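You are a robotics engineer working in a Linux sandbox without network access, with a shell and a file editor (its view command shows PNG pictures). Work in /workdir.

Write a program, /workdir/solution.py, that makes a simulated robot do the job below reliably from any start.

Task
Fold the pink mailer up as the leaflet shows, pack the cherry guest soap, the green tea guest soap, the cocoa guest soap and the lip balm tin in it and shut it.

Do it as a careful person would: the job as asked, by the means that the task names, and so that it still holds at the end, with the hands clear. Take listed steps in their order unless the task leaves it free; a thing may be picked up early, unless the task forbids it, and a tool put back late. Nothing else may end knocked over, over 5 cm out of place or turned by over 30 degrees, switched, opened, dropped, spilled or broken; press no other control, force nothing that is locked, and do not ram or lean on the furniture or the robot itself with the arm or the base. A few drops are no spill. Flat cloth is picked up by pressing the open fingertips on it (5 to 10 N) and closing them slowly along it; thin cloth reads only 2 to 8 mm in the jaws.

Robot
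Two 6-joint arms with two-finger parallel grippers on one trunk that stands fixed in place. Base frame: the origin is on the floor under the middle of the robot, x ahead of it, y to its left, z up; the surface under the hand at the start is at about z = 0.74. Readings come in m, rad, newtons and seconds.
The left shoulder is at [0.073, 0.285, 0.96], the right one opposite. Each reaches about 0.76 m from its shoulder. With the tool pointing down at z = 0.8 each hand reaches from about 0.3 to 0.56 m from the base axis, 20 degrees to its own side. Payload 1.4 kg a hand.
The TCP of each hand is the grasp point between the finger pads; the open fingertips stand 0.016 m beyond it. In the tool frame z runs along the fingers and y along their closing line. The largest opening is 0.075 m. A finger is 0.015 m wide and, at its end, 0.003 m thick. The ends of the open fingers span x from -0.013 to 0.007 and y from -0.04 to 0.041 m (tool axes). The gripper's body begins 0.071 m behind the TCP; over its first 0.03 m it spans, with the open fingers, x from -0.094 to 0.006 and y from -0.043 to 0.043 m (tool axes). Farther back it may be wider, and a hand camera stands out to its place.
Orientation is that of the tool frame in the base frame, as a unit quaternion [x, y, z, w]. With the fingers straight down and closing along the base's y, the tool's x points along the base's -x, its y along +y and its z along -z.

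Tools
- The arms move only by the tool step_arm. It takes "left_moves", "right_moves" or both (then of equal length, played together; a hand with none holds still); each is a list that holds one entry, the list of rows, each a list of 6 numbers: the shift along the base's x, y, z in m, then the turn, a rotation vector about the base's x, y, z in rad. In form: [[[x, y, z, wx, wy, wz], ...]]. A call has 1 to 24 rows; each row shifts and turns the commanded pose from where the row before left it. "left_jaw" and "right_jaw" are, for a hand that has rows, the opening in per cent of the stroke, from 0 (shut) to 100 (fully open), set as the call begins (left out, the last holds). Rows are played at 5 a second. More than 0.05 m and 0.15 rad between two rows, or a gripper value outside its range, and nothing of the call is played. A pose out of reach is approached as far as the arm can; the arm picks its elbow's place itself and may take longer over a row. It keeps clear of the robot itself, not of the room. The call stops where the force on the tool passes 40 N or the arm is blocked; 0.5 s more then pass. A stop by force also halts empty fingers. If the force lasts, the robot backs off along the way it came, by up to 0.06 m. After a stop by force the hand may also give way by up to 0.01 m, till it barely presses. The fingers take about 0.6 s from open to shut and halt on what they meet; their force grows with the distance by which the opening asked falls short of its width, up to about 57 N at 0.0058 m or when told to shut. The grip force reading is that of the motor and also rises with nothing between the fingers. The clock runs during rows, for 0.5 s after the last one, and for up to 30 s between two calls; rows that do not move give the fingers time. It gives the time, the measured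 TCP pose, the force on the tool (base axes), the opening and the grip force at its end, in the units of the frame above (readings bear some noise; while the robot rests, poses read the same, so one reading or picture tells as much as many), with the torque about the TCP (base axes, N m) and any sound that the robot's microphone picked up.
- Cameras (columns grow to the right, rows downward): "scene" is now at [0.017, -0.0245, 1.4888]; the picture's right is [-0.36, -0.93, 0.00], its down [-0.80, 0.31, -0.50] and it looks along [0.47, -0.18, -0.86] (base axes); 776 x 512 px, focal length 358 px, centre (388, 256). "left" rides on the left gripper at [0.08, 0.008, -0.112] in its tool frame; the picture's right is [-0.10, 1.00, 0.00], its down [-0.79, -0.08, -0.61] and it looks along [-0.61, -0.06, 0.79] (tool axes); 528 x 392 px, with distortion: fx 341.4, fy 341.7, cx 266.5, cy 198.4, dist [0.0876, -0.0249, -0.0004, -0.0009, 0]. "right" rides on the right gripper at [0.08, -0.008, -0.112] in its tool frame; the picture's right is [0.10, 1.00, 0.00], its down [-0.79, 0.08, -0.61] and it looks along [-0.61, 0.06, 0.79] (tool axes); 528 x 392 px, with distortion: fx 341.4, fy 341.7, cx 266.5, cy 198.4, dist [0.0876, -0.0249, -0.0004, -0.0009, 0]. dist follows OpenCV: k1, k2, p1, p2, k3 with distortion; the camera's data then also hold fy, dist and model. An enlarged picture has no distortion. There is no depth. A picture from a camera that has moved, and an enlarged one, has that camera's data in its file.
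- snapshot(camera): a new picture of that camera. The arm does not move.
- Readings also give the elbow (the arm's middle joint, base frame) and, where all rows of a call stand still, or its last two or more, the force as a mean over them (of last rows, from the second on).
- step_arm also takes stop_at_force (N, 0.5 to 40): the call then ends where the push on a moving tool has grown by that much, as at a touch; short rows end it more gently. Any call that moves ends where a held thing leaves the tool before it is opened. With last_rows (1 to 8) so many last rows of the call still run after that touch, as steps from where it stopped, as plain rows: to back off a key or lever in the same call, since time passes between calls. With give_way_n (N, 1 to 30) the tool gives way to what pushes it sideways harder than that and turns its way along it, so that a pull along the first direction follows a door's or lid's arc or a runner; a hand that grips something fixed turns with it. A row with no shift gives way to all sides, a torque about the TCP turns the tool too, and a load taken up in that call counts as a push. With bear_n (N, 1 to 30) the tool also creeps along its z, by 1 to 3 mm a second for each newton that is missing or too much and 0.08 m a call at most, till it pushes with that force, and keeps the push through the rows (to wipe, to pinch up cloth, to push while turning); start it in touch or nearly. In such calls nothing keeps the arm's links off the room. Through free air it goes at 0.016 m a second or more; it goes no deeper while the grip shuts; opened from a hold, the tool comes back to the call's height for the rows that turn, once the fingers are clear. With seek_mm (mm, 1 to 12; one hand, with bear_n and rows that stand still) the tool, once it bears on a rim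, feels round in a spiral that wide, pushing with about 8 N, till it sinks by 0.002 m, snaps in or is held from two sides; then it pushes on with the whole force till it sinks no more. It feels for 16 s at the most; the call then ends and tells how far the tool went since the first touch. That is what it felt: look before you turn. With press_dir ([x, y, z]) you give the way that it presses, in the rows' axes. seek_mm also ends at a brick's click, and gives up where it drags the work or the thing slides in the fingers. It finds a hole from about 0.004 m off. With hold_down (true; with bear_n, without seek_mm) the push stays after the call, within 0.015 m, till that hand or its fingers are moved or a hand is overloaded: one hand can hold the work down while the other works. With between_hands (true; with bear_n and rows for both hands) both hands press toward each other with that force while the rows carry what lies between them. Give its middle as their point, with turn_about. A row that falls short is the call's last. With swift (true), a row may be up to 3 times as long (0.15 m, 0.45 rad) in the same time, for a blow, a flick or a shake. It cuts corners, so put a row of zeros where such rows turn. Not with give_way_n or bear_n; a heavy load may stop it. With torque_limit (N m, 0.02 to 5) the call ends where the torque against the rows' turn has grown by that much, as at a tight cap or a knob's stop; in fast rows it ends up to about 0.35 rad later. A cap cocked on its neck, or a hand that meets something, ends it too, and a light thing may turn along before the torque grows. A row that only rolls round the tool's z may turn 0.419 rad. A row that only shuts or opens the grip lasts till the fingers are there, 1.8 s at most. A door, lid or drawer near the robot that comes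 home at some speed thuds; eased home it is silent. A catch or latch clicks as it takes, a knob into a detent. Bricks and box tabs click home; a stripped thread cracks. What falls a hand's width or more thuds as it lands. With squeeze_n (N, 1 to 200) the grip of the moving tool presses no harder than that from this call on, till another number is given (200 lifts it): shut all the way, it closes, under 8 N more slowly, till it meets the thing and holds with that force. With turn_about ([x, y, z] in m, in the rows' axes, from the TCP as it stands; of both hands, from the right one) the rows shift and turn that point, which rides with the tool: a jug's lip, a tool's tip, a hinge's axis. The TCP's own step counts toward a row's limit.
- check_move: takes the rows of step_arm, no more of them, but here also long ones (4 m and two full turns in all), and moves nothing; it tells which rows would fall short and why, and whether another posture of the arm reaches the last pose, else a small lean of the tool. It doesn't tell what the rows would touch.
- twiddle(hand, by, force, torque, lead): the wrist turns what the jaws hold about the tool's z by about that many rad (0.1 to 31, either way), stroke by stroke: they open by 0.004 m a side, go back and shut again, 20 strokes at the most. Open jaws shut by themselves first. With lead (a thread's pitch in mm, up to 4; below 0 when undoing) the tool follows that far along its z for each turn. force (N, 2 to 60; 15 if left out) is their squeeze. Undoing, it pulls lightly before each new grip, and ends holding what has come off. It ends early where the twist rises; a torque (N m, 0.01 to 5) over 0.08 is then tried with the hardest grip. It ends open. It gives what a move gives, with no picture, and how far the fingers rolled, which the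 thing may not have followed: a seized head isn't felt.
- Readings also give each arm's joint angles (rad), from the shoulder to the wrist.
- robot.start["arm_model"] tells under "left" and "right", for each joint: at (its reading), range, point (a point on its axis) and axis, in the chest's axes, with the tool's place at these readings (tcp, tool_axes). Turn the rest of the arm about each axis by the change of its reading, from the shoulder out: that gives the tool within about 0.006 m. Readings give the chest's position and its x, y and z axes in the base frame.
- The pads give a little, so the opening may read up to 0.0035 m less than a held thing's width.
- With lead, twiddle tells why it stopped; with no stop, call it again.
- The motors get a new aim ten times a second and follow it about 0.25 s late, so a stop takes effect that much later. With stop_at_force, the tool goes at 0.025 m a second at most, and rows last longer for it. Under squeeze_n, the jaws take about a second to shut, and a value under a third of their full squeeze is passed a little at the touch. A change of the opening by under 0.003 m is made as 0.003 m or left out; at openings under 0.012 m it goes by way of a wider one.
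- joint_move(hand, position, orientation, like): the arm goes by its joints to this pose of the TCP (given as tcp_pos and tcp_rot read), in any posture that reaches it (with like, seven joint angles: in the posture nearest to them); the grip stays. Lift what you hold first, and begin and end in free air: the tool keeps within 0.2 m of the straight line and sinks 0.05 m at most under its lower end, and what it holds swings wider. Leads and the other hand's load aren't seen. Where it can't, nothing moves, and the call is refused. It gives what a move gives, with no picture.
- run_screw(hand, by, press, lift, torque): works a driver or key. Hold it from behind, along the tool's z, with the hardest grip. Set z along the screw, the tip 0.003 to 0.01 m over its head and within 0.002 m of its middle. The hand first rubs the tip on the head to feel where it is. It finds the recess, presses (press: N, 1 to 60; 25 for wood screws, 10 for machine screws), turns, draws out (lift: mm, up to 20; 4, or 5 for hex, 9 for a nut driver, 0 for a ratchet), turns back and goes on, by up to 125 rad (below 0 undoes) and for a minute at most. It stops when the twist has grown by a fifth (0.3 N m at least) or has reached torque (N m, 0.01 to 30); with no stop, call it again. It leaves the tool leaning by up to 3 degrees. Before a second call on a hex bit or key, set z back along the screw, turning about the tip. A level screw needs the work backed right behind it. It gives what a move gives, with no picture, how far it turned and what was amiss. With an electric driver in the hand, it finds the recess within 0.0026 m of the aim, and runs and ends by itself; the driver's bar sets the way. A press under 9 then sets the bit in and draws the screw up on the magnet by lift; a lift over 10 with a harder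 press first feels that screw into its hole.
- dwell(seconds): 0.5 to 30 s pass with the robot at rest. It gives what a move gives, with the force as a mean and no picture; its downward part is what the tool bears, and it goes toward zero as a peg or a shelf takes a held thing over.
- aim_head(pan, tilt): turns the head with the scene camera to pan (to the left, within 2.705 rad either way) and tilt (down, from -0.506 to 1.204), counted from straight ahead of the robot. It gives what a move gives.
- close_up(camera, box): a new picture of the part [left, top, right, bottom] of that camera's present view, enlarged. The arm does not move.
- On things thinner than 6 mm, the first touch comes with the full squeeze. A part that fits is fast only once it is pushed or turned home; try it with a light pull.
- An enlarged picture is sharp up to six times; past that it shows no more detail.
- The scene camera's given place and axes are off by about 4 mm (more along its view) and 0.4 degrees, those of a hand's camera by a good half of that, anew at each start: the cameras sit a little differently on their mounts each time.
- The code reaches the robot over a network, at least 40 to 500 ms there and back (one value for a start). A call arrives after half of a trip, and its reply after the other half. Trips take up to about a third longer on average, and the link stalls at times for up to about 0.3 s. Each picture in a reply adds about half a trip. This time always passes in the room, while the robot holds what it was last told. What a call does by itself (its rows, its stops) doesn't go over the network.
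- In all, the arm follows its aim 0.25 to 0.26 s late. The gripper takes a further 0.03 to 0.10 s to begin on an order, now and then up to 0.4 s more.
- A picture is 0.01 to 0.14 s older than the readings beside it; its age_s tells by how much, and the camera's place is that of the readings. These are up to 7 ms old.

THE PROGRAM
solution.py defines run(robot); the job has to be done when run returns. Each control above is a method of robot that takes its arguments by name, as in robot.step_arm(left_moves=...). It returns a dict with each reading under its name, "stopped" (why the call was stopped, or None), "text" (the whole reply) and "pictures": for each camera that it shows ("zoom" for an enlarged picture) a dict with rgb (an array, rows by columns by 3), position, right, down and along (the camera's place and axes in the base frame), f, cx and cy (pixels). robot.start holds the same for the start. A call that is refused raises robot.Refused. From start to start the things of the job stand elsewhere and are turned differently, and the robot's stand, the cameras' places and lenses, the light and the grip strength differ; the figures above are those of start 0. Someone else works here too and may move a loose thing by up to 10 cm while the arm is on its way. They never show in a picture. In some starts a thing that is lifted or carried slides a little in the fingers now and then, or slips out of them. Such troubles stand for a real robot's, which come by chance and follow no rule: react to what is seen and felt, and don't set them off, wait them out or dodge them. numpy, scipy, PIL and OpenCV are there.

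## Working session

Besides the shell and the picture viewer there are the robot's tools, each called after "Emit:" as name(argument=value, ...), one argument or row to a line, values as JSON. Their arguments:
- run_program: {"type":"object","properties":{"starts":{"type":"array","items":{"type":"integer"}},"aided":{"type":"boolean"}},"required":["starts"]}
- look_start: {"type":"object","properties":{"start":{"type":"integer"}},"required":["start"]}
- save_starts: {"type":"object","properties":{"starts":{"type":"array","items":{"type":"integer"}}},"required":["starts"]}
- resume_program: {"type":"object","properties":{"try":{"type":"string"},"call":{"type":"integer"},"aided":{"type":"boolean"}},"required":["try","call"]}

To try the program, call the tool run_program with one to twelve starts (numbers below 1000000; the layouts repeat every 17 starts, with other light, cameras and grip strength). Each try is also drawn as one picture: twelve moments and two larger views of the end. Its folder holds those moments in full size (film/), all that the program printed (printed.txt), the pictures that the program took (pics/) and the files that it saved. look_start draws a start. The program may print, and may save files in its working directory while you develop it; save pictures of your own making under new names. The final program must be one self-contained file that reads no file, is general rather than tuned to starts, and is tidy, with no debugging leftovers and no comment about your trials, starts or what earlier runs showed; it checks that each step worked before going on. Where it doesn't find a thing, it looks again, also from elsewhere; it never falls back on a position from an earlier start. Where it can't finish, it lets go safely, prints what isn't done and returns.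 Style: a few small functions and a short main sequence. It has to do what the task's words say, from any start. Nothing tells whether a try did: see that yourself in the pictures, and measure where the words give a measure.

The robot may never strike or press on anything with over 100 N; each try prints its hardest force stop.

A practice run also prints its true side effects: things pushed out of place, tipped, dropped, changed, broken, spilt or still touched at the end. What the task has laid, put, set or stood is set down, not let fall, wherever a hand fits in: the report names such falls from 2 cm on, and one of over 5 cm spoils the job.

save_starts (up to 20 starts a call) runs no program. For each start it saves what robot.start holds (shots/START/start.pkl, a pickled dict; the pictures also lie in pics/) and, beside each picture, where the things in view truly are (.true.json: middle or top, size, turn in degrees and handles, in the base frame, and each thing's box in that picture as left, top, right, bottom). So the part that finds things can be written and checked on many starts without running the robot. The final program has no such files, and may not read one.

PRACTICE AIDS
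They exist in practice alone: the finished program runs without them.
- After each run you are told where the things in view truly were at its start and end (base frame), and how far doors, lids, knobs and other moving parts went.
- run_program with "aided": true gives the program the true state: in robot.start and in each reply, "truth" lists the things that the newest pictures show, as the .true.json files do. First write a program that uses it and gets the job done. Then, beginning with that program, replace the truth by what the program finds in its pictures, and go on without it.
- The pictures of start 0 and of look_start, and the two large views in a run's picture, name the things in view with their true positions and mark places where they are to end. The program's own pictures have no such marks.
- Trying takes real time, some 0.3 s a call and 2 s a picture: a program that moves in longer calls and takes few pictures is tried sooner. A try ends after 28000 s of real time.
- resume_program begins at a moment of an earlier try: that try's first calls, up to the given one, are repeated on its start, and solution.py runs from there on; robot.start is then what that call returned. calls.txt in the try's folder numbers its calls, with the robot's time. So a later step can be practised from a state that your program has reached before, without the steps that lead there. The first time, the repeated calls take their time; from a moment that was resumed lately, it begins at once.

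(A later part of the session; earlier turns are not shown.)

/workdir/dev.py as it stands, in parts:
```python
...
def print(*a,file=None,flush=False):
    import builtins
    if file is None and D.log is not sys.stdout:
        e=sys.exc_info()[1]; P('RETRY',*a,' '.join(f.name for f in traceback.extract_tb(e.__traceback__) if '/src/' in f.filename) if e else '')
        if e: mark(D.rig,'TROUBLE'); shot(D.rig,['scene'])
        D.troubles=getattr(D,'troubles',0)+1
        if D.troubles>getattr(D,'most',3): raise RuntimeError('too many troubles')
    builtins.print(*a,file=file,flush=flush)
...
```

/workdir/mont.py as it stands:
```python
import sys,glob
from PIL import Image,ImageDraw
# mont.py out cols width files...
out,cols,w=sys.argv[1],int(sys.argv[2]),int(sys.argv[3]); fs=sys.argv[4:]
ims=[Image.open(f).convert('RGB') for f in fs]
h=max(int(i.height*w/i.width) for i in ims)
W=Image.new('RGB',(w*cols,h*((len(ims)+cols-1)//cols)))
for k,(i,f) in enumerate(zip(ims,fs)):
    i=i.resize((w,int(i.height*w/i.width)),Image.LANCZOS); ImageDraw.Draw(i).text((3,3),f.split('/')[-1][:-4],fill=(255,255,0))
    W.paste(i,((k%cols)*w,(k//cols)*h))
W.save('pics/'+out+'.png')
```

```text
The mailer is folded, packed and shut.

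start 246: the program ran to its end; ended at 992 s after 504 calls; force stops 0; side effects: none; picture: runs/169_start246/film.png
truly, at the start (base frame, m): pink mailer middle [0.317, -0.068, 0.741], turned -85.0 degrees; cherry guest soap middle [0.292, 0.235, 0.757], turned -107.0 degrees; pink mailer inside top [0.321, -0.067, 0.743], turned -85.0 degrees; green tea guest soap middle [0.388, 0.206, 0.757], turned -107.0 degrees; cocoa guest soap middle [0.401, -0.453, 0.757], turned 67.0 degrees; lip balm tin middle [0.309, -0.414, 0.757], turned 67.0 degrees; pink mailer right wall top middle [0.331, -0.237, 0.741], turned to 0.0 degrees (shut 90.0, open 0.0); pink mailer right outer wall middle [0.329, -0.202, 0.741], turned to 0.0 degrees (shut 90.0, open 0.0); pink mailer right inner wall middle [0.334, -0.271, 0.741], turned to 0.0 degrees (shut 90.0, open 0.0); pink mailer left outer wall middle [0.306, 0.067, 0.741], turned to 0.0 degrees (shut 90.0, open 0.0); pink mailer left front ear middle [0.212, 0.052, 0.741], turned to -0.0 degrees (shut 90.0, open 0.0); pink mailer left wall top middle [0.303, 0.102, 0.741], turned to 0.0 degrees (shut 90.0, open 0.0); pink mailer right front ear middle [0.234, -0.204, 0.741], turned to -0.0 degrees (shut 90.0, open 0.0); pink mailer right back ear middle [0.422, -0.188, 0.741], turned to 0.0 degrees (shut 90.0, open 0.0); pink mailer left inner wall middle [0.3, 0.136, 0.741], turned to 0.0 degrees (shut 90.0, open 0.0); pink mailer front wall middle [0.222, -0.076, 0.741], turned to 0.0 degrees (shut 90.0, open 0.0)
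truly, at the end (base frame, m): pink mailer middle [0.375, -0.061, 0.741], turned -106.0 degrees; cherry guest soap middle [0.417, -0.022, 0.752], turned 171.0 degrees; green tea guest soap middle [0.357, -0.047, 0.752], turned 162.0 degrees; sample board middle [0.355, -0.434, 0.744], turned 67.0 degrees; order board middle [0.34, 0.221, 0.744], turned -107.0 degrees; pink mailer right wall top middle [0.348, -0.158, 0.805], turned to 89.9 degrees (shut 90.0, open 0.0); pink mailer right outer wall middle [0.347, -0.161, 0.773], turned to 89.6 degrees (shut 90.0, open 0.0); pink mailer right front ear middle [0.313, -0.148, 0.772], turned to 89.6 degrees (shut 90.0, open 0.0); pink mailer right inner wall middle [0.349, -0.154, 0.774], turned to 89.5 degrees (shut 90.0, open 0.0); pink mailer right lid wing middle [0.35, -0.15, 0.779], turned to 89.1 degrees (shut 90.0, open 0.0); pink mailer right back ear middle [0.381, -0.167, 0.771], turned to 89.6 degrees (shut 90.0, open 0.0); pink mailer left front ear middle [0.368, 0.045, 0.772], turned to 89.6 degrees (shut 90.0, open 0.0); pink mailer left wall top middle [0.402, 0.035, 0.805], turned to 89.2 degrees (shut 90.0, open 0.0); pink mailer left outer wall middle [0.403, 0.038, 0.773], turned to 89.6 degrees (shut 90.0, open 0.0); pink mailer left inner wall middle [0.401, 0.032, 0.774], turned to 90.1 degrees (shut 90.0, open 0.0); pink mailer left lid wing middle [0.4, 0.028, 0.779], turned to 89.1 degrees (shut 90.0, open 0.0)
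truly, parts that move: pink mailer right wall top turns from 90 (shut) to 0 (open) degrees: 0 at the start, -0.9 to 98.3 on the way, 89.9 at the end; pink mailer right outer wall turns from 90 (shut) to 0 (open) degrees: 0 at the start, 0 to 90.4 on the way, 89.6 at the end; pink mailer right inner wall turns from 90 (shut) to 0 (open) degrees: 0 at the start, -0.8 to 106.7 on the way, 89.5 at the end; pink mailer left outer wall turns from 90 (shut) to 0 (open) degrees: 0 at the start, 0 to 90.5 on the way, 89.6 at the end; pink mailer left front ear turns from 90 (shut) to 0 (open) degrees: -0 at the start, -0 to 156.4 on the way, 89.6 at the end; pink mailer left wall top turns from 90 (shut) to 0 (open) degrees: 0 at the start, -0.6 to 90.9 on the way, 89.2 at the end; pink mailer right front ear turns from 90 (shut) to 0 (open) degrees: -0 at the start, -0 to 159.9 on the way, 89.6 at the end; pink mailer right back ear turns from 90 (shut) to 0 (open) degrees: 0 at the start, -5 to 153.9 on the way, 89.6 at the end
The mailer is folded, packed and shut.

start 247: the program ran to its end; ended at 777 s after 478 calls; force stops 0; side effects: none; picture: runs/169_start247/film.png
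truly, at the start (base frame, m): pink mailer middle [0.384, -0.077, 0.741], turned -68.0 degrees; cherry guest soap middle [0.445, 0.204, 0.757], turned -92.0 degrees; pink mailer inside top [0.388, -0.076, 0.743], turned -68.0 degrees; green tea guest soap middle [0.545, 0.201, 0.757], turned -92.0 degrees; cocoa guest soap middle [0.438, -0.454, 0.757], turned -63.0 degrees; lip balm tin middle [0.528, -0.41, 0.757], turned -63.0 degrees; pink mailer right front ear middle [0.344, -0.231, 0.741], turned to -0.0 degrees (shut 90.0, open 0.0); pink mailer right outer wall middle [0.434, -0.202, 0.741], turned to 0.0 degrees (shut 90.0, open 0.0); pink mailer front wall middle [0.296, -0.112, 0.741], turned to 0.0 degrees (shut 90.0, open 0.0); pink mailer right wall top middle [0.447, -0.235, 0.741], turned to 0.0 degrees (shut 90.0, open 0.0); pink mailer right inner wall middle [0.46, -0.267, 0.741], turned to 0.0 degrees (shut 90.0, open 0.0); pink mailer right back ear middle [0.519, -0.162, 0.741], turned to 0.0 degrees (shut 90.0, open 0.0); pink mailer back wall middle [0.473, -0.042, 0.741], turned to -0.0 degrees (shut 90.0, open 0.0); pink mailer left front ear middle [0.249, 0.007, 0.741], turned to -0.0 degrees (shut 90.0, open 0.0); pink mailer left outer wall middle [0.334, 0.048, 0.741], turned to 0.0 degrees (shut 90.0, open 0.0); sample board middle [0.483, -0.432, 0.744], turned -63.0 degrees
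truly, at the end (base frame, m): cherry guest soap middle [0.424, -0.004, 0.752], turned 159.0 degrees; green tea guest soap middle [0.368, -0.024, 0.752], turned 166.0 degrees; sample board middle [0.483, -0.432, 0.744], turned -63.0 degrees; pink mailer right wall top middle [0.354, -0.14, 0.805], turned to 89.6 degrees (shut 90.0, open 0.0); order board middle [0.495, 0.202, 0.744], turned -92.0 degrees; pink mailer right outer wall middle [0.353, -0.143, 0.773], turned to 89.6 degrees (shut 90.0, open 0.0); pink mailer right lid wing middle [0.356, -0.132, 0.779], turned to 89.1 degrees (shut 90.0, open 0.0); pink mailer left wall top middle [0.414, 0.051, 0.805], turned to 90.3 degrees (shut 90.0, open 0.0); pink mailer left outer wall middle [0.415, 0.055, 0.773], turned to 89.6 degrees (shut 90.0, open 0.0); pink mailer left inner wall middle [0.413, 0.048, 0.773], turned to 89.1 degrees (shut 90.0, open 0.0); pink mailer left lid wing middle [0.412, 0.044, 0.779], turned to 89.0 degrees (shut 90.0, open 0.0); pink mailer left back ear middle [0.447, 0.041, 0.771], turned to 89.6 degrees (shut 90.0, open 0.0); pink mailer lid middle [0.384, -0.044, 0.802], turned to 90.9 degrees (shut 90.0, open 0.0); pink mailer back wall middle [0.444, -0.063, 0.773], turned to 91.2 degrees (shut 90.0, open 0.0); pink mailer front wall middle [0.323, -0.025, 0.773], turned to 89.2 degrees (shut 90.0, open 0.0); pink mailer tuck flap middle [0.325, -0.025, 0.772], turned to 88.7 degrees (shut 90.0, open 0.0)
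truly, parts that move: pink mailer right front ear turns from 90 (shut) to 0 (open) degrees: -0 at the start, -0 to 154.8 on the way, 89.6 at the end; pink mailer right outer wall turns from 90 (shut) to 0 (open) degrees: 0 at the start, 0 to 90.4 on the way, 89.6 at the end; pink mailer front wall turns from 90 (shut) to 0 (open) degrees: 0 at the start, 0 to 89.8 on the way, 89.2 at the end; pink mailer right wall top turns from 90 (shut) to 0 (open) degrees: 0 at the start, 0 to 98.2 on the way, 89.6 at the end; pink mailer right inner wall turns from 90 (shut) to 0 (open) degrees: 0 at the start, 0 to 109.4 on the way, 89.7 at the end; pink mailer right back ear turns from 90 (shut) to 0 (open) degrees: 0 at the start, -6 to 159.3 on the way, 89.6 at the end; pink mailer back wall turns from 90 (shut) to 0 (open) degrees: -0 at the start, -0 to 138.5 on the way, 91.2 at the end; pink mailer left front ear turns from 90 (shut) to 0 (open) degrees: -0 at the start, -0 to 151.7 on the way, 89.6 at the end
The mailer is folded, packed and shut.

start 248: the program ran to its end; ended at 727 s after 444 calls; force stops 0; side effects: none; picture: runs/169_start248/film.png
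truly, at the start (base frame, m): pink mailer middle [0.471, -0.1, 0.741], turned -114.0 degrees; cherry guest soap middle [0.455, 0.191, 0.757], turned -63.0 degrees; pink mailer inside top [0.475, -0.101, 0.743], turned -114.0 degrees; green tea guest soap middle [0.544, 0.237, 0.757], turned -63.0 degrees; cocoa guest soap middle [0.421, -0.45, 0.757], turned -90.0 degrees; lip balm tin middle [0.521, -0.45, 0.757], turned -90.0 degrees; pink mailer front wall middle [0.384, -0.062, 0.741], turned to 0.0 degrees (shut 90.0, open 0.0); pink mailer left front ear middle [0.436, 0.056, 0.741], turned to -0.0 degrees (shut 90.0, open 0.0); pink mailer right front ear middle [0.333, -0.18, 0.741], turned to -0.0 degrees (shut 90.0, open 0.0); pink mailer left outer wall middle [0.525, 0.024, 0.741], turned to 0.0 degrees (shut 90.0, open 0.0); pink mailer left wall top middle [0.539, 0.056, 0.741], turned to 0.0 degrees (shut 90.0, open 0.0); pink mailer left inner wall middle [0.553, 0.088, 0.741], turned to 0.0 degrees (shut 90.0, open 0.0); order board middle [0.499, 0.214, 0.744], turned -63.0 degrees; sample board middle [0.471, -0.45, 0.744], turned -90.0 degrees; pink mailer right outer wall middle [0.417, -0.223, 0.741], turned to 0.0 degrees (shut 90.0, open 0.0); pink mailer right inner wall middle [0.39, -0.287, 0.741], turned to 0.0 degrees (shut 90.0, open 0.0)
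truly, at the end (base frame, m): pink mailer middle [0.391, -0.055, 0.741], turned -101.0 degrees; cherry guest soap middle [0.438, -0.01, 0.752], turned 166.0 degrees; pink mailer inside top [0.395, -0.056, 0.743], turned -101.0 degrees; green tea guest soap middle [0.38, -0.042, 0.752], turned 165.0 degrees; sample board middle [0.471, -0.45, 0.744], turned -90.0 degrees; order board middle [0.499, 0.215, 0.744], turned -63.0 degrees; pink mailer right wall top middle [0.372, -0.153, 0.805], turned to 89.7 degrees (shut 90.0, open 0.0); pink mailer right front ear middle [0.337, -0.147, 0.772], turned to 89.6 degrees (shut 90.0, open 0.0); pink mailer right outer wall middle [0.371, -0.157, 0.773], turned to 89.6 degrees (shut 90.0, open 0.0); pink mailer right inner wall middle [0.373, -0.15, 0.774], turned to 89.7 degrees (shut 90.0, open 0.0); pink mailer right lid wing middle [0.373, -0.146, 0.779], turned to 89.1 degrees (shut 90.0, open 0.0); pink mailer right back ear middle [0.406, -0.16, 0.771], turned to 89.6 degrees (shut 90.0, open 0.0); pink mailer left front ear middle [0.376, 0.05, 0.772], turned to 89.6 degrees (shut 90.0, open 0.0); pink mailer left wall top middle [0.411, 0.043, 0.804], turned to 90.8 degrees (shut 90.0, open 0.0); pink mailer left outer wall middle [0.411, 0.046, 0.773], turned to 89.6 degrees (shut 90.0, open 0.0); pink mailer left inner wall middle [0.41, 0.039, 0.773], turned to 88.5 degrees (shut 90.0, open 0.0)
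truly, parts that move: pink mailer front wall turns from 90 (shut) to 0 (open) degrees: 0 at the start, 0 to 90 on the way, 89.2 at the end; pink mailer left front ear turns from 90 (shut) to 0 (open) degrees: -0 at the start, -0 to 154.7 on the way, 89.6 at the end; pink mailer right front ear turns from 90 (shut) to 0 (open) degrees: -0 at the start, -0 to 157.3 on the way, 89.6 at the end; pink mailer left outer wall turns from 90 (shut) to 0 (open) degrees: 0 at the start, 0 to 90.5 on the way, 89.6 at the end; pink mailer left wall top turns from 90 (shut) to 0 (open) degrees: 0 at the start, -2.9 to 97.4 on the way, 90.8 at the end; pink mailer left inner wall turns from 90 (shut) to 0 (open) degrees: 0 at the start, -2.7 to 106.6 on the way, 88.5 at the end; pink mailer right outer wall turns from 90 (shut) to 0 (open) degrees: 0 at the start, 0 to 90.4 on the way, 89.6 at the end; pink mailer right inner wall turns from 90 (shut) to 0 (open) degrees: 0 at the start, 0 to 106.5 on the way, 89.7 at the end
The mailer is folded, packed and shut.

start 249: the program ran to its end; ended at 762 s after 471 calls; force stops 0; side effects: none; picture: runs/169_start249/film.png
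truly, at the start (base frame, m): pink mailer middle [0.396, -0.042, 0.741], turned -115.0 degrees; cherry guest soap middle [0.328, 0.274, 0.757], turned -89.0 degrees; pink mailer inside top [0.4, -0.044, 0.743], turned -115.0 degrees; green tea guest soap middle [0.428, 0.276, 0.757], turned -89.0 degrees; cocoa guest soap middle [0.321, -0.35, 0.757], turned -90.0 degrees; lip balm tin middle [0.421, -0.35, 0.757], turned -90.0 degrees; pink mailer left front ear middle [0.366, 0.114, 0.741], turned to -0.0 degrees (shut 90.0, open 0.0); pink mailer front wall middle [0.31, -0.002, 0.741], turned to 0.0 degrees (shut 90.0, open 0.0); pink mailer left outer wall middle [0.454, 0.08, 0.741], turned to 0.0 degrees (shut 90.0, open 0.0); pink mailer left wall top middle [0.469, 0.111, 0.741], turned to 0.0 degrees (shut 90.0, open 0.0); order board middle [0.378, 0.275, 0.744], turned -89.0 degrees; pink mailer left inner wall middle [0.483, 0.142, 0.741], turned to 0.0 degrees (shut 90.0, open 0.0); sample board middle [0.371, -0.35, 0.744], turned -90.0 degrees; pink mailer left back ear middle [0.536, 0.033, 0.741], turned to 0.0 degrees (shut 90.0, open 0.0); pink mailer right front ear middle [0.256, -0.118, 0.741], turned to -0.0 degrees (shut 90.0, open 0.0); pink mailer back wall middle [0.482, -0.083, 0.741], turned to -0.0 degrees (shut 90.0, open 0.0)
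truly, at the end (base frame, m): pink mailer middle [0.393, -0.04, 0.741], turned -103.0 degrees; cherry guest soap middle [0.433, -0.001, 0.752], turned 170.0 degrees; pink mailer inside top [0.397, -0.041, 0.743], turned -103.0 degrees; green tea guest soap middle [0.376, -0.028, 0.752], turned 168.0 degrees; sample board middle [0.371, -0.35, 0.744], turned -90.0 degrees; order board middle [0.378, 0.275, 0.744], turned -89.0 degrees; pink mailer right wall top middle [0.371, -0.138, 0.805], turned to 89.9 degrees (shut 90.0, open 0.0); pink mailer right outer wall middle [0.37, -0.141, 0.773], turned to 89.6 degrees (shut 90.0, open 0.0); pink mailer right back ear middle [0.405, -0.145, 0.771], turned to 89.6 degrees (shut 90.0, open 0.0); pink mailer right front ear middle [0.336, -0.129, 0.772], turned to 89.6 degrees (shut 90.0, open 0.0); pink mailer right inner wall middle [0.372, -0.134, 0.774], turned to 89.5 degrees (shut 90.0, open 0.0); pink mailer right lid wing middle [0.372, -0.13, 0.779], turned to 89.1 degrees (shut 90.0, open 0.0); pink mailer left front ear middle [0.381, 0.066, 0.772], turned to 89.6 degrees (shut 90.0, open 0.0); pink mailer left wall top middle [0.416, 0.058, 0.804], turned to 90.7 degrees (shut 90.0, open 0.0); pink mailer left outer wall middle [0.416, 0.061, 0.773], turned to 89.6 degrees (shut 90.0, open 0.0); pink mailer left inner wall middle [0.415, 0.054, 0.773], turned to 88.7 degrees (shut 90.0, open 0.0)
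truly, parts that move: pink mailer left front ear turns from 90 (shut) to 0 (open) degrees: -0 at the start, -0 to 152.8 on the way, 89.6 at the end; pink mailer front wall turns from 90 (shut) to 0 (open) degrees: 0 at the start, 0 to 91.6 on the way, 89.2 at the end; pink mailer left outer wall turns from 90 (shut) to 0 (open) degrees: 0 at the start, 0 to 90.4 on the way, 89.6 at the end; pink mailer left wall top turns from 90 (shut) to 0 (open) degrees: 0 at the start, 0 to 98.4 on the way, 90.7 at the end; pink mailer left inner wall turns from 90 (shut) to 0 (open) degrees: 0 at the start, 0 to 108.3 on the way, 88.7 at the end; pink mailer left back ear turns from 90 (shut) to 0 (open) degrees: 0 at the start, -1.2 to 158.2 on the way, 89.6 at the end; pink mailer right front ear turns from 90 (shut) to 0 (open) degrees: -0 at the start, -0 to 155.3 on the way, 89.6 at the end; pink mailer back wall turns from 90 (shut) to 0 (open) degrees: -0 at the start, -0 to 136.5 on the way, 91.2 at the end
Trouble: the green tea soap has slipped out.
The mailer is folded, packed and shut.

start 250: the program ran to its end; ended at 834 s after 471 calls; force stops 0; side effects: none; picture: runs/169_start250/film.png
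truly, at the start (base frame, m): pink mailer middle [0.326, 0.039, 0.741], turned -133.0 degrees; cherry guest soap middle [0.286, 0.295, 0.757], turned -73.0 degrees; pink mailer inside top [0.329, 0.037, 0.743], turned -133.0 degrees; green tea guest soap middle [0.381, 0.325, 0.757], turned -73.0 degrees; cocoa guest soap middle [0.426, -0.349, 0.757], turned 67.0 degrees; lip balm tin middle [0.334, -0.31, 0.757], turned 67.0 degrees; pink mailer right outer wall middle [0.235, -0.06, 0.741], turned to 0.0 degrees (shut 90.0, open 0.0); pink mailer right wall top middle [0.211, -0.085, 0.741], turned to 0.0 degrees (shut 90.0, open 0.0); pink mailer left front ear middle [0.344, 0.198, 0.741], turned to -0.0 degrees (shut 90.0, open 0.0); pink mailer right back ear middle [0.308, -0.119, 0.741], turned to 0.0 degrees (shut 90.0, open 0.0); pink mailer right inner wall middle [0.188, -0.111, 0.741], turned to 0.0 degrees (shut 90.0, open 0.0); pink mailer front wall middle [0.256, 0.104, 0.741], turned to 0.0 degrees (shut 90.0, open 0.0); pink mailer left outer wall middle [0.418, 0.139, 0.741], turned to 0.0 degrees (shut 90.0, open 0.0); order board middle [0.334, 0.31, 0.744], turned -73.0 degrees; pink mailer left wall top middle [0.441, 0.164, 0.741], turned to 0.0 degrees (shut 90.0, open 0.0); pink mailer back wall middle [0.397, -0.025, 0.741], turned to -0.0 degrees (shut 90.0, open 0.0)
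truly, at the end (base frame, m): pink mailer middle [0.385, -0.042, 0.741], turned -98.0 degrees; cherry guest soap middle [0.423, 0.001, 0.752], turned 178.0 degrees; pink mailer inside top [0.389, -0.042, 0.743], turned -98.0 degrees; green tea guest soap middle [0.367, -0.029, 0.752], turned 171.0 degrees; order board middle [0.334, 0.31, 0.744], turned -73.0 degrees; sample board middle [0.38, -0.33, 0.744], turned 67.0 degrees; pink mailer right wall top middle [0.371, -0.141, 0.805], turned to 90.3 degrees (shut 90.0, open 0.0); pink mailer right outer wall middle [0.37, -0.144, 0.773], turned to 89.6 degrees (shut 90.0, open 0.0); pink mailer left wall top middle [0.398, 0.058, 0.804], turned to 90.5 degrees (shut 90.0, open 0.0); pink mailer right lid wing middle [0.372, -0.133, 0.779], turned to 89.1 degrees (shut 90.0, open 0.0); pink mailer right back ear middle [0.405, -0.146, 0.771], turned to 89.6 degrees (shut 90.0, open 0.0); pink mailer left front ear middle [0.363, 0.062, 0.772], turned to 89.6 degrees (shut 90.0, open 0.0); pink mailer left outer wall middle [0.399, 0.061, 0.773], turned to 89.6 degrees (shut 90.0, open 0.0); pink mailer left inner wall middle [0.398, 0.054, 0.773], turned to 88.9 degrees (shut 90.0, open 0.0); pink mailer left lid wing middle [0.397, 0.05, 0.779], turned to 89.1 degrees (shut 90.0, open 0.0); pink mailer left back ear middle [0.433, 0.053, 0.771], turned to 89.6 degrees (shut 90.0, open 0.0)
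truly, parts that move: pink mailer right outer wall turns from 90 (shut) to 0 (open) degrees: 0 at the start, 0 to 90.4 on the way, 89.6 at the end; pink mailer right wall top turns from 90 (shut) to 0 (open) degrees: 0 at the start, -0.7 to 98.3 on the way, 90.3 at the end; pink mailer left front ear turns from 90 (shut) to 0 (open) degrees: -0 at the start, -0 to 154.5 on the way, 89.6 at the end; pink mailer right back ear turns from 90 (shut) to 0 (open) degrees: 0 at the start, -6.2 to 159.8 on the way, 89.6 at the end; pink mailer right inner wall turns from 90 (shut) to 0 (open) degrees: 0 at the start, -0.5 to 108.7 on the way, 89 at the end; pink mailer front wall turns from 90 (shut) to 0 (open) degrees: 0 at the start, 0 to 92.1 on the way, 89.2 at the end; pink mailer left outer wall turns from 90 (shut) to 0 (open) degrees: 0 at the start, 0 to 90.4 on the way, 89.6 at the end; pink mailer left wall top turns from 90 (shut) to 0 (open) degrees: 0 at the start, 0 to 98.4 on the way, 90.5 at the end
The mailer is folded, packed and shut.

start 251: the program ran to its end; ended at 857 s after 477 calls; force stops 0; side effects: none; picture: runs/169_start251/film.png
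truly, at the start (base frame, m): pink mailer middle [0.373, -0.16, 0.741], turned -86.0 degrees; cherry guest soap middle [0.438, 0.176, 0.757], turned 101.0 degrees; pink mailer inside top [0.377, -0.16, 0.743], turned -86.0 degrees; green tea guest soap middle [0.34, 0.156, 0.757], turned 101.0 degrees; cocoa guest soap middle [0.433, -0.527, 0.757], turned 73.0 degrees; lip balm tin middle [0.338, -0.497, 0.757], turned 73.0 degrees; pink mailer left front ear middle [0.269, -0.039, 0.741], turned to -0.0 degrees (shut 90.0, open 0.0); pink mailer left wall top middle [0.359, 0.01, 0.741], turned to 0.0 degrees (shut 90.0, open 0.0); pink mailer left outer wall middle [0.362, -0.025, 0.741], turned to 0.0 degrees (shut 90.0, open 0.0); pink mailer left inner wall middle [0.357, 0.044, 0.741], turned to 0.0 degrees (shut 90.0, open 0.0); pink mailer front wall middle [0.278, -0.167, 0.741], turned to 0.0 degrees (shut 90.0, open 0.0); pink mailer left back ear middle [0.457, -0.024, 0.741], turned to 0.0 degrees (shut 90.0, open 0.0); pink mailer right front ear middle [0.289, -0.295, 0.741], turned to -0.0 degrees (shut 90.0, open 0.0); order board middle [0.389, 0.166, 0.744], turned 101.0 degrees; pink mailer right outer wall middle [0.383, -0.294, 0.741], turned to 0.0 degrees (shut 90.0, open 0.0); pink mailer right wall top middle [0.386, -0.329, 0.741], turned to 0.0 degrees (shut 90.0, open 0.0)
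truly, at the end (base frame, m): pink mailer middle [0.373, -0.074, 0.741], turned -104.0 degrees; cherry guest soap middle [0.416, -0.033, 0.752], turned -11.0 degrees; pink mailer inside top [0.377, -0.075, 0.743], turned -104.0 degrees; green tea guest soap middle [0.355, -0.065, 0.752], turned 168.0 degrees; sample board middle [0.386, -0.512, 0.744], turned 72.0 degrees; order board middle [0.389, 0.166, 0.744], turned 101.0 degrees; pink mailer right wall top middle [0.349, -0.171, 0.804], turned to 93.8 degrees (shut 90.0, open 0.0); pink mailer right front ear middle [0.314, -0.163, 0.772], turned to 89.6 degrees (shut 90.0, open 0.0); pink mailer right outer wall middle [0.348, -0.175, 0.773], turned to 89.6 degrees (shut 90.0, open 0.0); pink mailer right inner wall middle [0.35, -0.168, 0.773], turned to 85.5 degrees (shut 90.0, open 0.0); pink mailer right lid wing middle [0.351, -0.164, 0.779], turned to 89.0 degrees (shut 90.0, open 0.0); pink mailer right back ear middle [0.383, -0.18, 0.771], turned to 89.6 degrees (shut 90.0, open 0.0); pink mailer left front ear middle [0.363, 0.032, 0.772], turned to 89.6 degrees (shut 90.0, open 0.0); pink mailer left wall top middle [0.398, 0.023, 0.805], turned to 90.4 degrees (shut 90.0, open 0.0); pink mailer left outer wall middle [0.399, 0.026, 0.773], turned to 89.6 degrees (shut 90.0, open 0.0); pink mailer lid middle [0.374, -0.074, 0.802], turned to 91.0 degrees (shut 90.0, open 0.0)
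truly, parts that move: pink mailer left front ear turns from 90 (shut) to 0 (open) degrees: -0 at the start, -0 to 159.2 on the way, 89.6 at the end; pink mailer left wall top turns from 90 (shut) to 0 (open) degrees: 0 at the start, -1.5 to 98.3 on the way, 90.4 at the end; pink mailer left outer wall turns from 90 (shut) to 0 (open) degrees: 0 at the start, 0 to 90.4 on the way, 89.6 at the end; pink mailer left inner wall turns from 90 (shut) to 0 (open) degrees: 0 at the start, -1.5 to 109.7 on the way, 88.9 at the end; pink mailer front wall turns from 90 (shut) to 0 (open) degrees: 0 at the start, 0 to 92 on the way, 89.2 at the end; pink mailer left back ear turns from 90 (shut) to 0 (open) degrees: 0 at the start, -1.1 to 160 on the way, 89.6 at the end; pink mailer right front ear turns from 90 (shut) to 0 (open) degrees: -0 at the start, -0 to 156.7 on the way, 89.6 at the end; pink mailer right outer wall turns from 90 (shut) to 0 (open) degrees: 0 at the start, 0 to 90.4 on the way, 89.6 at the end
The mailer is folded, packed and shut.

start 252: the program ran to its end; ended at 760 s after 453 calls; force stops 0; side effects: none; picture: runs/169_start252/film.png
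truly, at the start (base frame, m): pink mailer middle [0.412, -0.109, 0.741], turned -109.0 degrees; cherry guest soap middle [0.509, 0.232, 0.757], turned 64.0 degrees; pink mailer inside top [0.416, -0.11, 0.743], turned -109.0 degrees; green tea guest soap middle [0.419, 0.276, 0.757], turned 64.0 degrees; cocoa guest soap middle [0.371, -0.4, 0.757], turned -90.0 degrees; lip balm tin middle [0.471, -0.4, 0.757], turned -90.0 degrees; pink mailer left front ear middle [0.365, 0.044, 0.741], turned to -0.0 degrees (shut 90.0, open 0.0); pink mailer right front ear middle [0.28, -0.199, 0.741], turned to -0.0 degrees (shut 90.0, open 0.0); pink mailer front wall middle [0.322, -0.077, 0.741], turned to 0.0 degrees (shut 90.0, open 0.0); pink mailer right outer wall middle [0.367, -0.236, 0.741], turned to 0.0 degrees (shut 90.0, open 0.0); pink mailer right wall top middle [0.356, -0.269, 0.741], turned to 0.0 degrees (shut 90.0, open 0.0); pink mailer left outer wall middle [0.456, 0.019, 0.741], turned to 0.0 degrees (shut 90.0, open 0.0); pink mailer right inner wall middle [0.344, -0.302, 0.741], turned to 0.0 degrees (shut 90.0, open 0.0); pink mailer left wall top middle [0.468, 0.051, 0.741], turned to 0.0 degrees (shut 90.0, open 0.0); pink mailer left inner wall middle [0.479, 0.084, 0.741], turned to 0.0 degrees (shut 90.0, open 0.0); pink mailer right back ear middle [0.458, -0.261, 0.741], turned to 0.0 degrees (shut 90.0, open 0.0)
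truly, at the end (base frame, m): pink mailer middle [0.396, -0.065, 0.741], turned -101.0 degrees; pink mailer inside top [0.4, -0.066, 0.743], turned -101.0 degrees; green tea guest soap middle [0.378, -0.052, 0.752], turned -14.0 degrees; sample board middle [0.421, -0.4, 0.744], turned -90.0 degrees; order board middle [0.464, 0.254, 0.744], turned 64.0 degrees; pink mailer right wall top middle [0.377, -0.164, 0.804], turned to 93.8 degrees (shut 90.0, open 0.0); pink mailer right front ear middle [0.342, -0.157, 0.772], turned to 89.6 degrees (shut 90.0, open 0.0); pink mailer right outer wall middle [0.376, -0.167, 0.773], turned to 89.6 degrees (shut 90.0, open 0.0); pink mailer right inner wall middle [0.378, -0.16, 0.773], turned to 85.5 degrees (shut 90.0, open 0.0); pink mailer right lid wing middle [0.378, -0.156, 0.779], turned to 89.0 degrees (shut 90.0, open 0.0); pink mailer right back ear middle [0.411, -0.17, 0.771], turned to 89.6 degrees (shut 90.0, open 0.0); pink mailer left front ear middle [0.379, 0.04, 0.772], turned to 89.6 degrees (shut 90.0, open 0.0); pink mailer left wall top middle [0.414, 0.033, 0.804], turned to 90.5 degrees (shut 90.0, open 0.0); pink mailer left outer wall middle [0.415, 0.036, 0.773], turned to 89.6 degrees (shut 90.0, open 0.0); pink mailer left inner wall middle [0.414, 0.029, 0.773], turned to 88.9 degrees (shut 90.0, open 0.0); pink mailer left lid wing middle [0.413, 0.026, 0.779], turned to 89.1 degrees (shut 90.0, open 0.0)
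truly, parts that move: pink mailer left front ear turns from 90 (shut) to 0 (open) degrees: -0 at the start, -0 to 150.3 on the way, 89.6 at the end; pink mailer right front ear turns from 90 (shut) to 0 (open) degrees: -0 at the start, -0 to 152.8 on the way, 89.6 at the end; pink mailer front wall turns from 90 (shut) to 0 (open) degrees: 0 at the start, 0 to 90.2 on the way, 89.2 at the end; pink mailer right outer wall turns from 90 (shut) to 0 (open) degrees: 0 at the start, 0 to 90.4 on the way, 89.6 at the end; pink mailer right wall top turns from 90 (shut) to 0 (open) degrees: 0 at the start, 0 to 98.1 on the way, 93.8 at the end; pink mailer left outer wall turns from 90 (shut) to 0 (open) degrees: 0 at the start, 0 to 90.5 on the way, 89.6 at the end; pink mailer right inner wall turns from 90 (shut) to 0 (open) degrees: 0 at the start, 0 to 106.6 on the way, 85.5 at the end; pink mailer left wall top turns from 90 (shut) to 0 (open) degrees: 0 at the start, -0.4 to 92.9 on the way, 90.5 at the end
The mailer is folded, packed and shut.

start 253: the program ran to its end; ended at 874 s after 472 calls; force stops 0; side effects: none; picture: runs/169_start253/film.png
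truly, at the start (base frame, m): pink mailer middle [0.446, -0.094, 0.741], turned -62.0 degrees; cherry guest soap middle [0.39, 0.283, 0.757], turned -99.0 degrees; pink mailer inside top [0.45, -0.092, 0.743], turned -62.0 degrees; green tea guest soap middle [0.488, 0.267, 0.757], turned -99.0 degrees; cocoa guest soap middle [0.371, -0.4, 0.757], turned -90.0 degrees; lip balm tin middle [0.471, -0.4, 0.757], turned -90.0 degrees; pink mailer left inner wall middle [0.35, 0.086, 0.741], turned to 0.0 degrees (shut 90.0, open 0.0); pink mailer left wall top middle [0.366, 0.056, 0.741], turned to 0.0 degrees (shut 90.0, open 0.0); pink mailer left outer wall middle [0.382, 0.025, 0.741], turned to 0.0 degrees (shut 90.0, open 0.0); pink mailer left front ear middle [0.302, -0.025, 0.741], turned to -0.0 degrees (shut 90.0, open 0.0); pink mailer left back ear middle [0.469, 0.064, 0.741], turned to 0.0 degrees (shut 90.0, open 0.0); pink mailer right front ear middle [0.424, -0.252, 0.741], turned to -0.0 degrees (shut 90.0, open 0.0); order board middle [0.439, 0.275, 0.744], turned -99.0 degrees; pink mailer front wall middle [0.362, -0.139, 0.741], turned to 0.0 degrees (shut 90.0, open 0.0); pink mailer left lid wing middle [0.56, 0.098, 0.741], turned to 0.0 degrees (shut 90.0, open 0.0); pink mailer back wall middle [0.531, -0.049, 0.741], turned to -0.0 degrees (shut 90.0, open 0.0)
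truly, at the end (base frame, m): pink mailer middle [0.383, -0.061, 0.741], turned -99.0 degrees; cherry guest soap middle [0.423, -0.019, 0.752], turned 175.0 degrees; pink mailer inside top [0.387, -0.062, 0.743], turned -99.0 degrees; green tea guest soap middle [0.363, -0.049, 0.752], turned 173.0 degrees; order board middle [0.439, 0.275, 0.744], turned -99.0 degrees; sample board middle [0.421, -0.4, 0.744], turned -90.0 degrees; pink mailer right wall top middle [0.368, -0.16, 0.805], turned to 90.3 degrees (shut 90.0, open 0.0); pink mailer right outer wall middle [0.367, -0.163, 0.773], turned to 89.6 degrees (shut 90.0, open 0.0); pink mailer right inner wall middle [0.368, -0.156, 0.773], turned to 89.0 degrees (shut 90.0, open 0.0); pink mailer right lid wing middle [0.369, -0.152, 0.779], turned to 89.1 degrees (shut 90.0, open 0.0); pink mailer left wall top middle [0.399, 0.038, 0.805], turned to 90.4 degrees (shut 90.0, open 0.0); pink mailer left front ear middle [0.363, 0.044, 0.772], turned to 89.6 degrees (shut 90.0, open 0.0); pink mailer left outer wall middle [0.399, 0.041, 0.773], turned to 89.6 degrees (shut 90.0, open 0.0); pink mailer left inner wall middle [0.398, 0.034, 0.773], turned to 89.0 degrees (shut 90.0, open 0.0); pink mailer left lid wing middle [0.397, 0.03, 0.779], turned to 89.1 degrees (shut 90.0, open 0.0); pink mailer left back ear middle [0.433, 0.033, 0.771], turned to 89.6 degrees (shut 90.0, open 0.0)
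truly, parts that move: pink mailer left inner wall turns from 90 (shut) to 0 (open) degrees: 0 at the start, 0 to 109.4 on the way, 89 at the end; pink mailer left wall top turns from 90 (shut) to 0 (open) degrees: 0 at the start, 0 to 98.2 on the way, 90.4 at the end; pink mailer left outer wall turns from 90 (shut) to 0 (open) degrees: 0 at the start, 0 to 90.4 on the way, 89.6 at the end; pink mailer left front ear turns from 90 (shut) to 0 (open) degrees: -0 at the start, -0 to 161.7 on the way, 89.6 at the end; pink mailer left back ear turns from 90 (shut) to 0 (open) degrees: 0 at the start, -5.7 to 155.4 on the way, 89.6 at the end; pink mailer right front ear turns from 90 (shut) to 0 (open) degrees: -0 at the start, -0 to 152.2 on the way, 89.6 at the end; pink mailer front wall turns from 90 (shut) to 0 (open) degrees: 0 at the start, 0 to 89.6 on the way, 89.2 at the end; pink mailer left lid wing turns from 90 (shut) to 0 (open) degrees: 0 at the start, 0 to 144.8 on the way, 89.1 at the end
Trouble: the green tea soap has slipped out.
The mailer is folded, packed and shut.

start 254: the program ran to its end; ended at 835 s after 501 calls; force stops 0; side effects: none; picture: runs/169_start254/film.png
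truly, at the start (base frame, m): pink mailer middle [0.442, -0.138, 0.741], turned -94.0 degrees; cherry guest soap middle [0.439, 0.205, 0.757], turned -110.0 degrees; pink mailer inside top [0.446, -0.138, 0.743], turned -94.0 degrees; green tea guest soap middle [0.533, 0.172, 0.757], turned -110.0 degrees; cocoa guest soap middle [0.421, -0.45, 0.757], turned -90.0 degrees; lip balm tin middle [0.521, -0.45, 0.757], turned -90.0 degrees; pink mailer right front ear middle [0.339, -0.259, 0.741], turned to -0.0 degrees (shut 90.0, open 0.0); pink mailer left front ear middle [0.358, -0.003, 0.741], turned to -0.0 degrees (shut 90.0, open 0.0); pink mailer front wall middle [0.347, -0.131, 0.741], turned to 0.0 degrees (shut 90.0, open 0.0); pink mailer right outer wall middle [0.432, -0.273, 0.741], turned to 0.0 degrees (shut 90.0, open 0.0); pink mailer right wall top middle [0.43, -0.308, 0.741], turned to 0.0 degrees (shut 90.0, open 0.0); pink mailer right inner wall middle [0.427, -0.342, 0.741], turned to 0.0 degrees (shut 90.0, open 0.0); pink mailer left outer wall middle [0.452, -0.004, 0.741], turned to 0.0 degrees (shut 90.0, open 0.0); pink mailer left wall top middle [0.455, 0.031, 0.741], turned to 0.0 degrees (shut 90.0, open 0.0); pink mailer left inner wall middle [0.458, 0.065, 0.741], turned to 0.0 degrees (shut 90.0, open 0.0); pink mailer right back ear middle [0.527, -0.273, 0.741], turned to 0.0 degrees (shut 90.0, open 0.0)
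truly, at the end (base frame, m): pink mailer middle [0.397, -0.062, 0.741], turned -100.0 degrees; cherry guest soap middle [0.433, -0.016, 0.752], turned 165.0 degrees; pink mailer inside top [0.401, -0.063, 0.743], turned -100.0 degrees; sample board middle [0.471, -0.45, 0.744], turned -90.0 degrees; order board middle [0.486, 0.189, 0.744], turned -110.0 degrees; pink mailer right wall top middle [0.379, -0.161, 0.805], turned to 89.7 degrees (shut 90.0, open 0.0); pink mailer right front ear middle [0.344, -0.154, 0.772], turned to 89.6 degrees (shut 90.0, open 0.0); pink mailer right outer wall middle [0.378, -0.164, 0.773], turned to 89.6 degrees (shut 90.0, open 0.0); pink mailer right inner wall middle [0.38, -0.157, 0.774], turned to 89.6 degrees (shut 90.0, open 0.0); pink mailer right lid wing middle [0.38, -0.153, 0.779], turned to 89.1 degrees (shut 90.0, open 0.0); pink mailer right back ear middle [0.413, -0.167, 0.771], turned to 89.6 degrees (shut 90.0, open 0.0); pink mailer left front ear middle [0.38, 0.043, 0.772], turned to 89.6 degrees (shut 90.0, open 0.0); pink mailer left wall top middle [0.415, 0.036, 0.805], turned to 90.4 degrees (shut 90.0, open 0.0); pink mailer left outer wall middle [0.416, 0.04, 0.773], turned to 89.6 degrees (shut 90.0, open 0.0); pink mailer left inner wall middle [0.414, 0.033, 0.773], turned to 88.9 degrees (shut 90.0, open 0.0); pink mailer left lid wing middle [0.414, 0.029, 0.779], turned to 89.1 degrees (shut 90.0, open 0.0)
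truly, parts that move: pink mailer right front ear turns from 90 (shut) to 0 (open) degrees: -0 at the start, -0 to 156.5 on the way, 89.6 at the end; pink mailer left front ear turns from 90 (shut) to 0 (open) degrees: -0 at the start, -0 to 150.7 on the way, 89.6 at the end; pink mailer front wall turns from 90 (shut) to 0 (open) degrees: 0 at the start, 0 to 90.2 on the way, 89.2 at the end; pink mailer right outer wall turns from 90 (shut) to 0 (open) degrees: 0 at the start, 0 to 90.4 on the way, 89.6 at the end; pink mailer right wall top turns from 90 (shut) to 0 (open) degrees: 0 at the start, 0 to 98.3 on the way, 89.7 at the end; pink mailer right inner wall turns from 90 (shut) to 0 (open) degrees: 0 at the start, 0 to 107.5 on the way, 89.6 at the end; pink mailer left outer wall turns from 90 (shut) to 0 (open) degrees: 0 at the start, 0 to 90.6 on the way, 89.6 at the end; pink mailer left wall top turns from 90 (shut) to 0 (open) degrees: 0 at the start, -1.3 to 92.1 on the way, 90.4 at the end
Trouble: the left hand does not hold the front panel.
Trouble: the green tea soap has slipped out.
The mailer is folded, packed and shut.
```

```bash
cd /workdir; ls runs/169_start245 runs/169_start245/film; python3 - <<'E'
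from PIL import Image
print(Image.open('runs/169_start245/film.png').size)
E
grep -hoE '\[click[^]]*\]' runs/16[2568]_*/log.txt | sort | uniq -c; grep -h '^LEFT' runs/16[2568]_*/log.txt | grep -oE "(left|right)_top': [0-9]+" | cut -d: -f2 | sort -n | uniq -c; for s in 243 244 245 246 247 248 249 250 251 252 253 254; do python3 - $s <<'E'
import sys
t=[(int(l.split()[0]),float(l.split()[1]),l.split()[-1]) for l in open(f'runs/169_start{sys.argv[1]}/calls.txt') if l[0].isdigit()]
runs=[];cur=[]
for a,b in zip(t,t[1:]):
    if 5.2<b[1]-a[1]<6.3 and b[2]=='step_arm': cur.append(b[0])
    else:
        if len(cur)>=3: runs.append((cur[0],len(cur)))
        cur=[]
print(sys.argv[1],runs)
E
done
```

```text
runs/169_start245:
calls.txt
film
film.png
pics
printed.txt
solution.py

runs/169_start245/film:
00_0s.png
01_26s.png
02_64s.png
03_92s.png
04_133s.png
05_165s.png
06_239s.png
07_300s.png
08_417s.png
09_516s.png
10_681s.png
11_745s.png
(1280, 1000)
     89 [click, click]
      1  80
      1  87
      3  88
      9  89
     49  90
     20  91
      2  92
      1  94
243 [(281, 6), (322, 4), (329, 6)]
244 [(254, 6), (300, 6)]
245 [(250, 6), (293, 6)]
246 [(268, 4), (277, 6), (319, 5)]
247 [(251, 6), (294, 6)]
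248 [(216, 6), (257, 6)]
249 [(223, 6), (266, 6)]
250 [(246, 6), (289, 6)]
251 [(252, 6), (295, 6)]
252 [(232, 6), (273, 6)]
253 [(229, 6), (272, 6)]
254 [(261, 6), (304, 6)]
```

View /workdir/runs/169_start245/film.png

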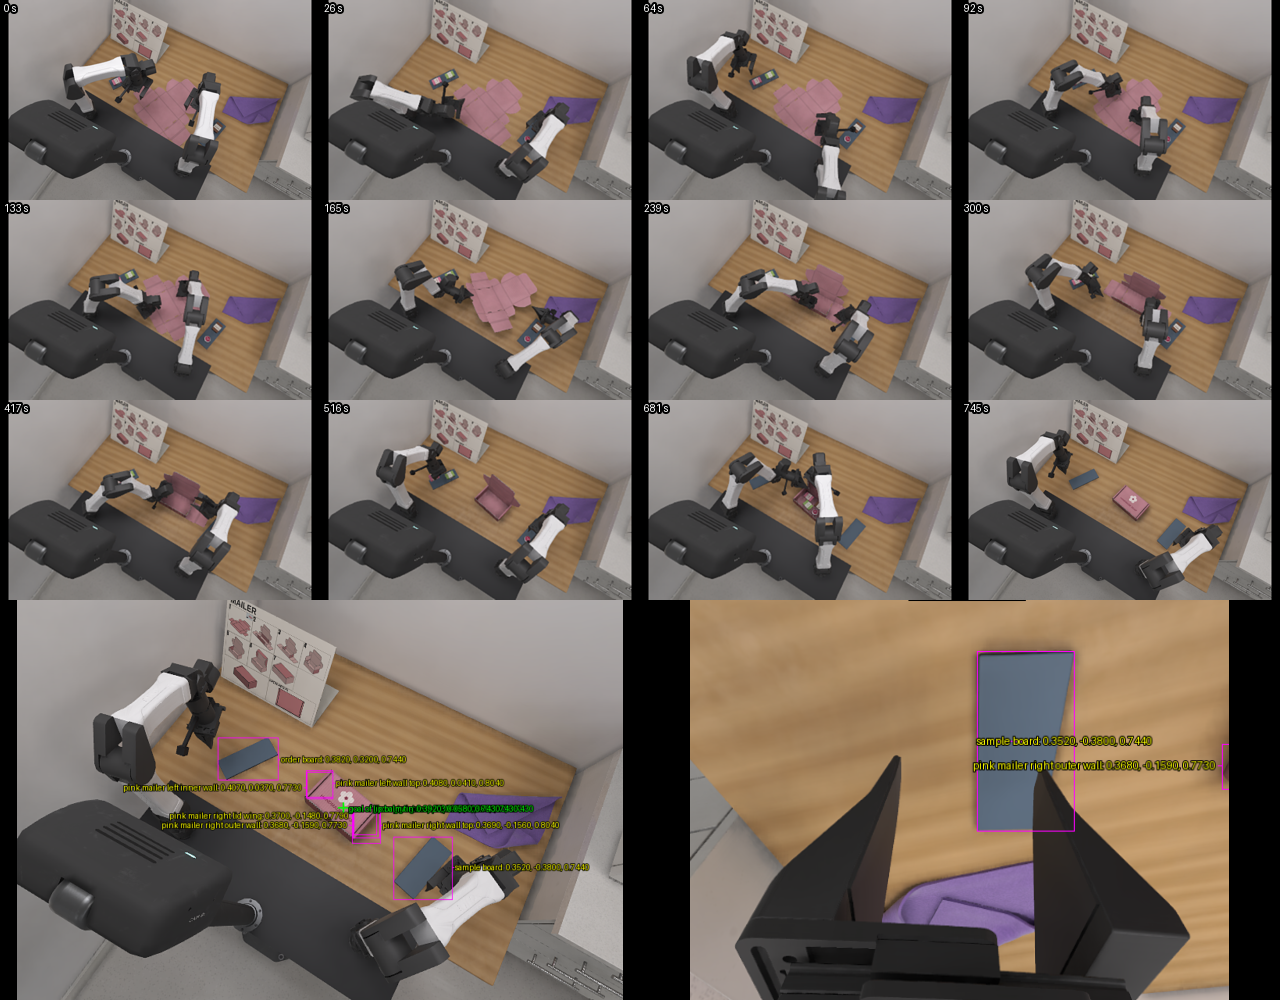

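```bash
cd /workdir && md5sum solution.py solution_169.py && wc -l solution.py && ls runs | tail -15 && ls runs/169_start243 runs/169_start243/film
```

```text
8b1983e63f6b63ad486c4316377ecbee  solution.py
8b1983e63f6b63ad486c4316377ecbee  solution_169.py
1928 solution.py
168_start229
168_start234
168_start241
169_start243
169_start244
169_start245
169_start246
169_start247
169_start248
169_start249
169_start250
169_start251
169_start252
169_start253
169_start254
runs/169_start243:
calls.txt
film
film.png
pics
printed.txt
solution.py

runs/169_start243/film:
00_0s.png
01_36s.png
02_61s.png
03_103s.png
04_145s.png
05_205s.png
06_262s.png
07_364s.png
08_505s.png
09_659s.png
10_732s.png
11_828s.png
```

```bash
cd /workdir && python3 mont.py m 4 450 runs/169_start*/film/11_*.png && ls -la pics/m.png
```

```text
-rw-r--r-- 1 agent agent 1653413 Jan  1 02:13 pics/m.png
```

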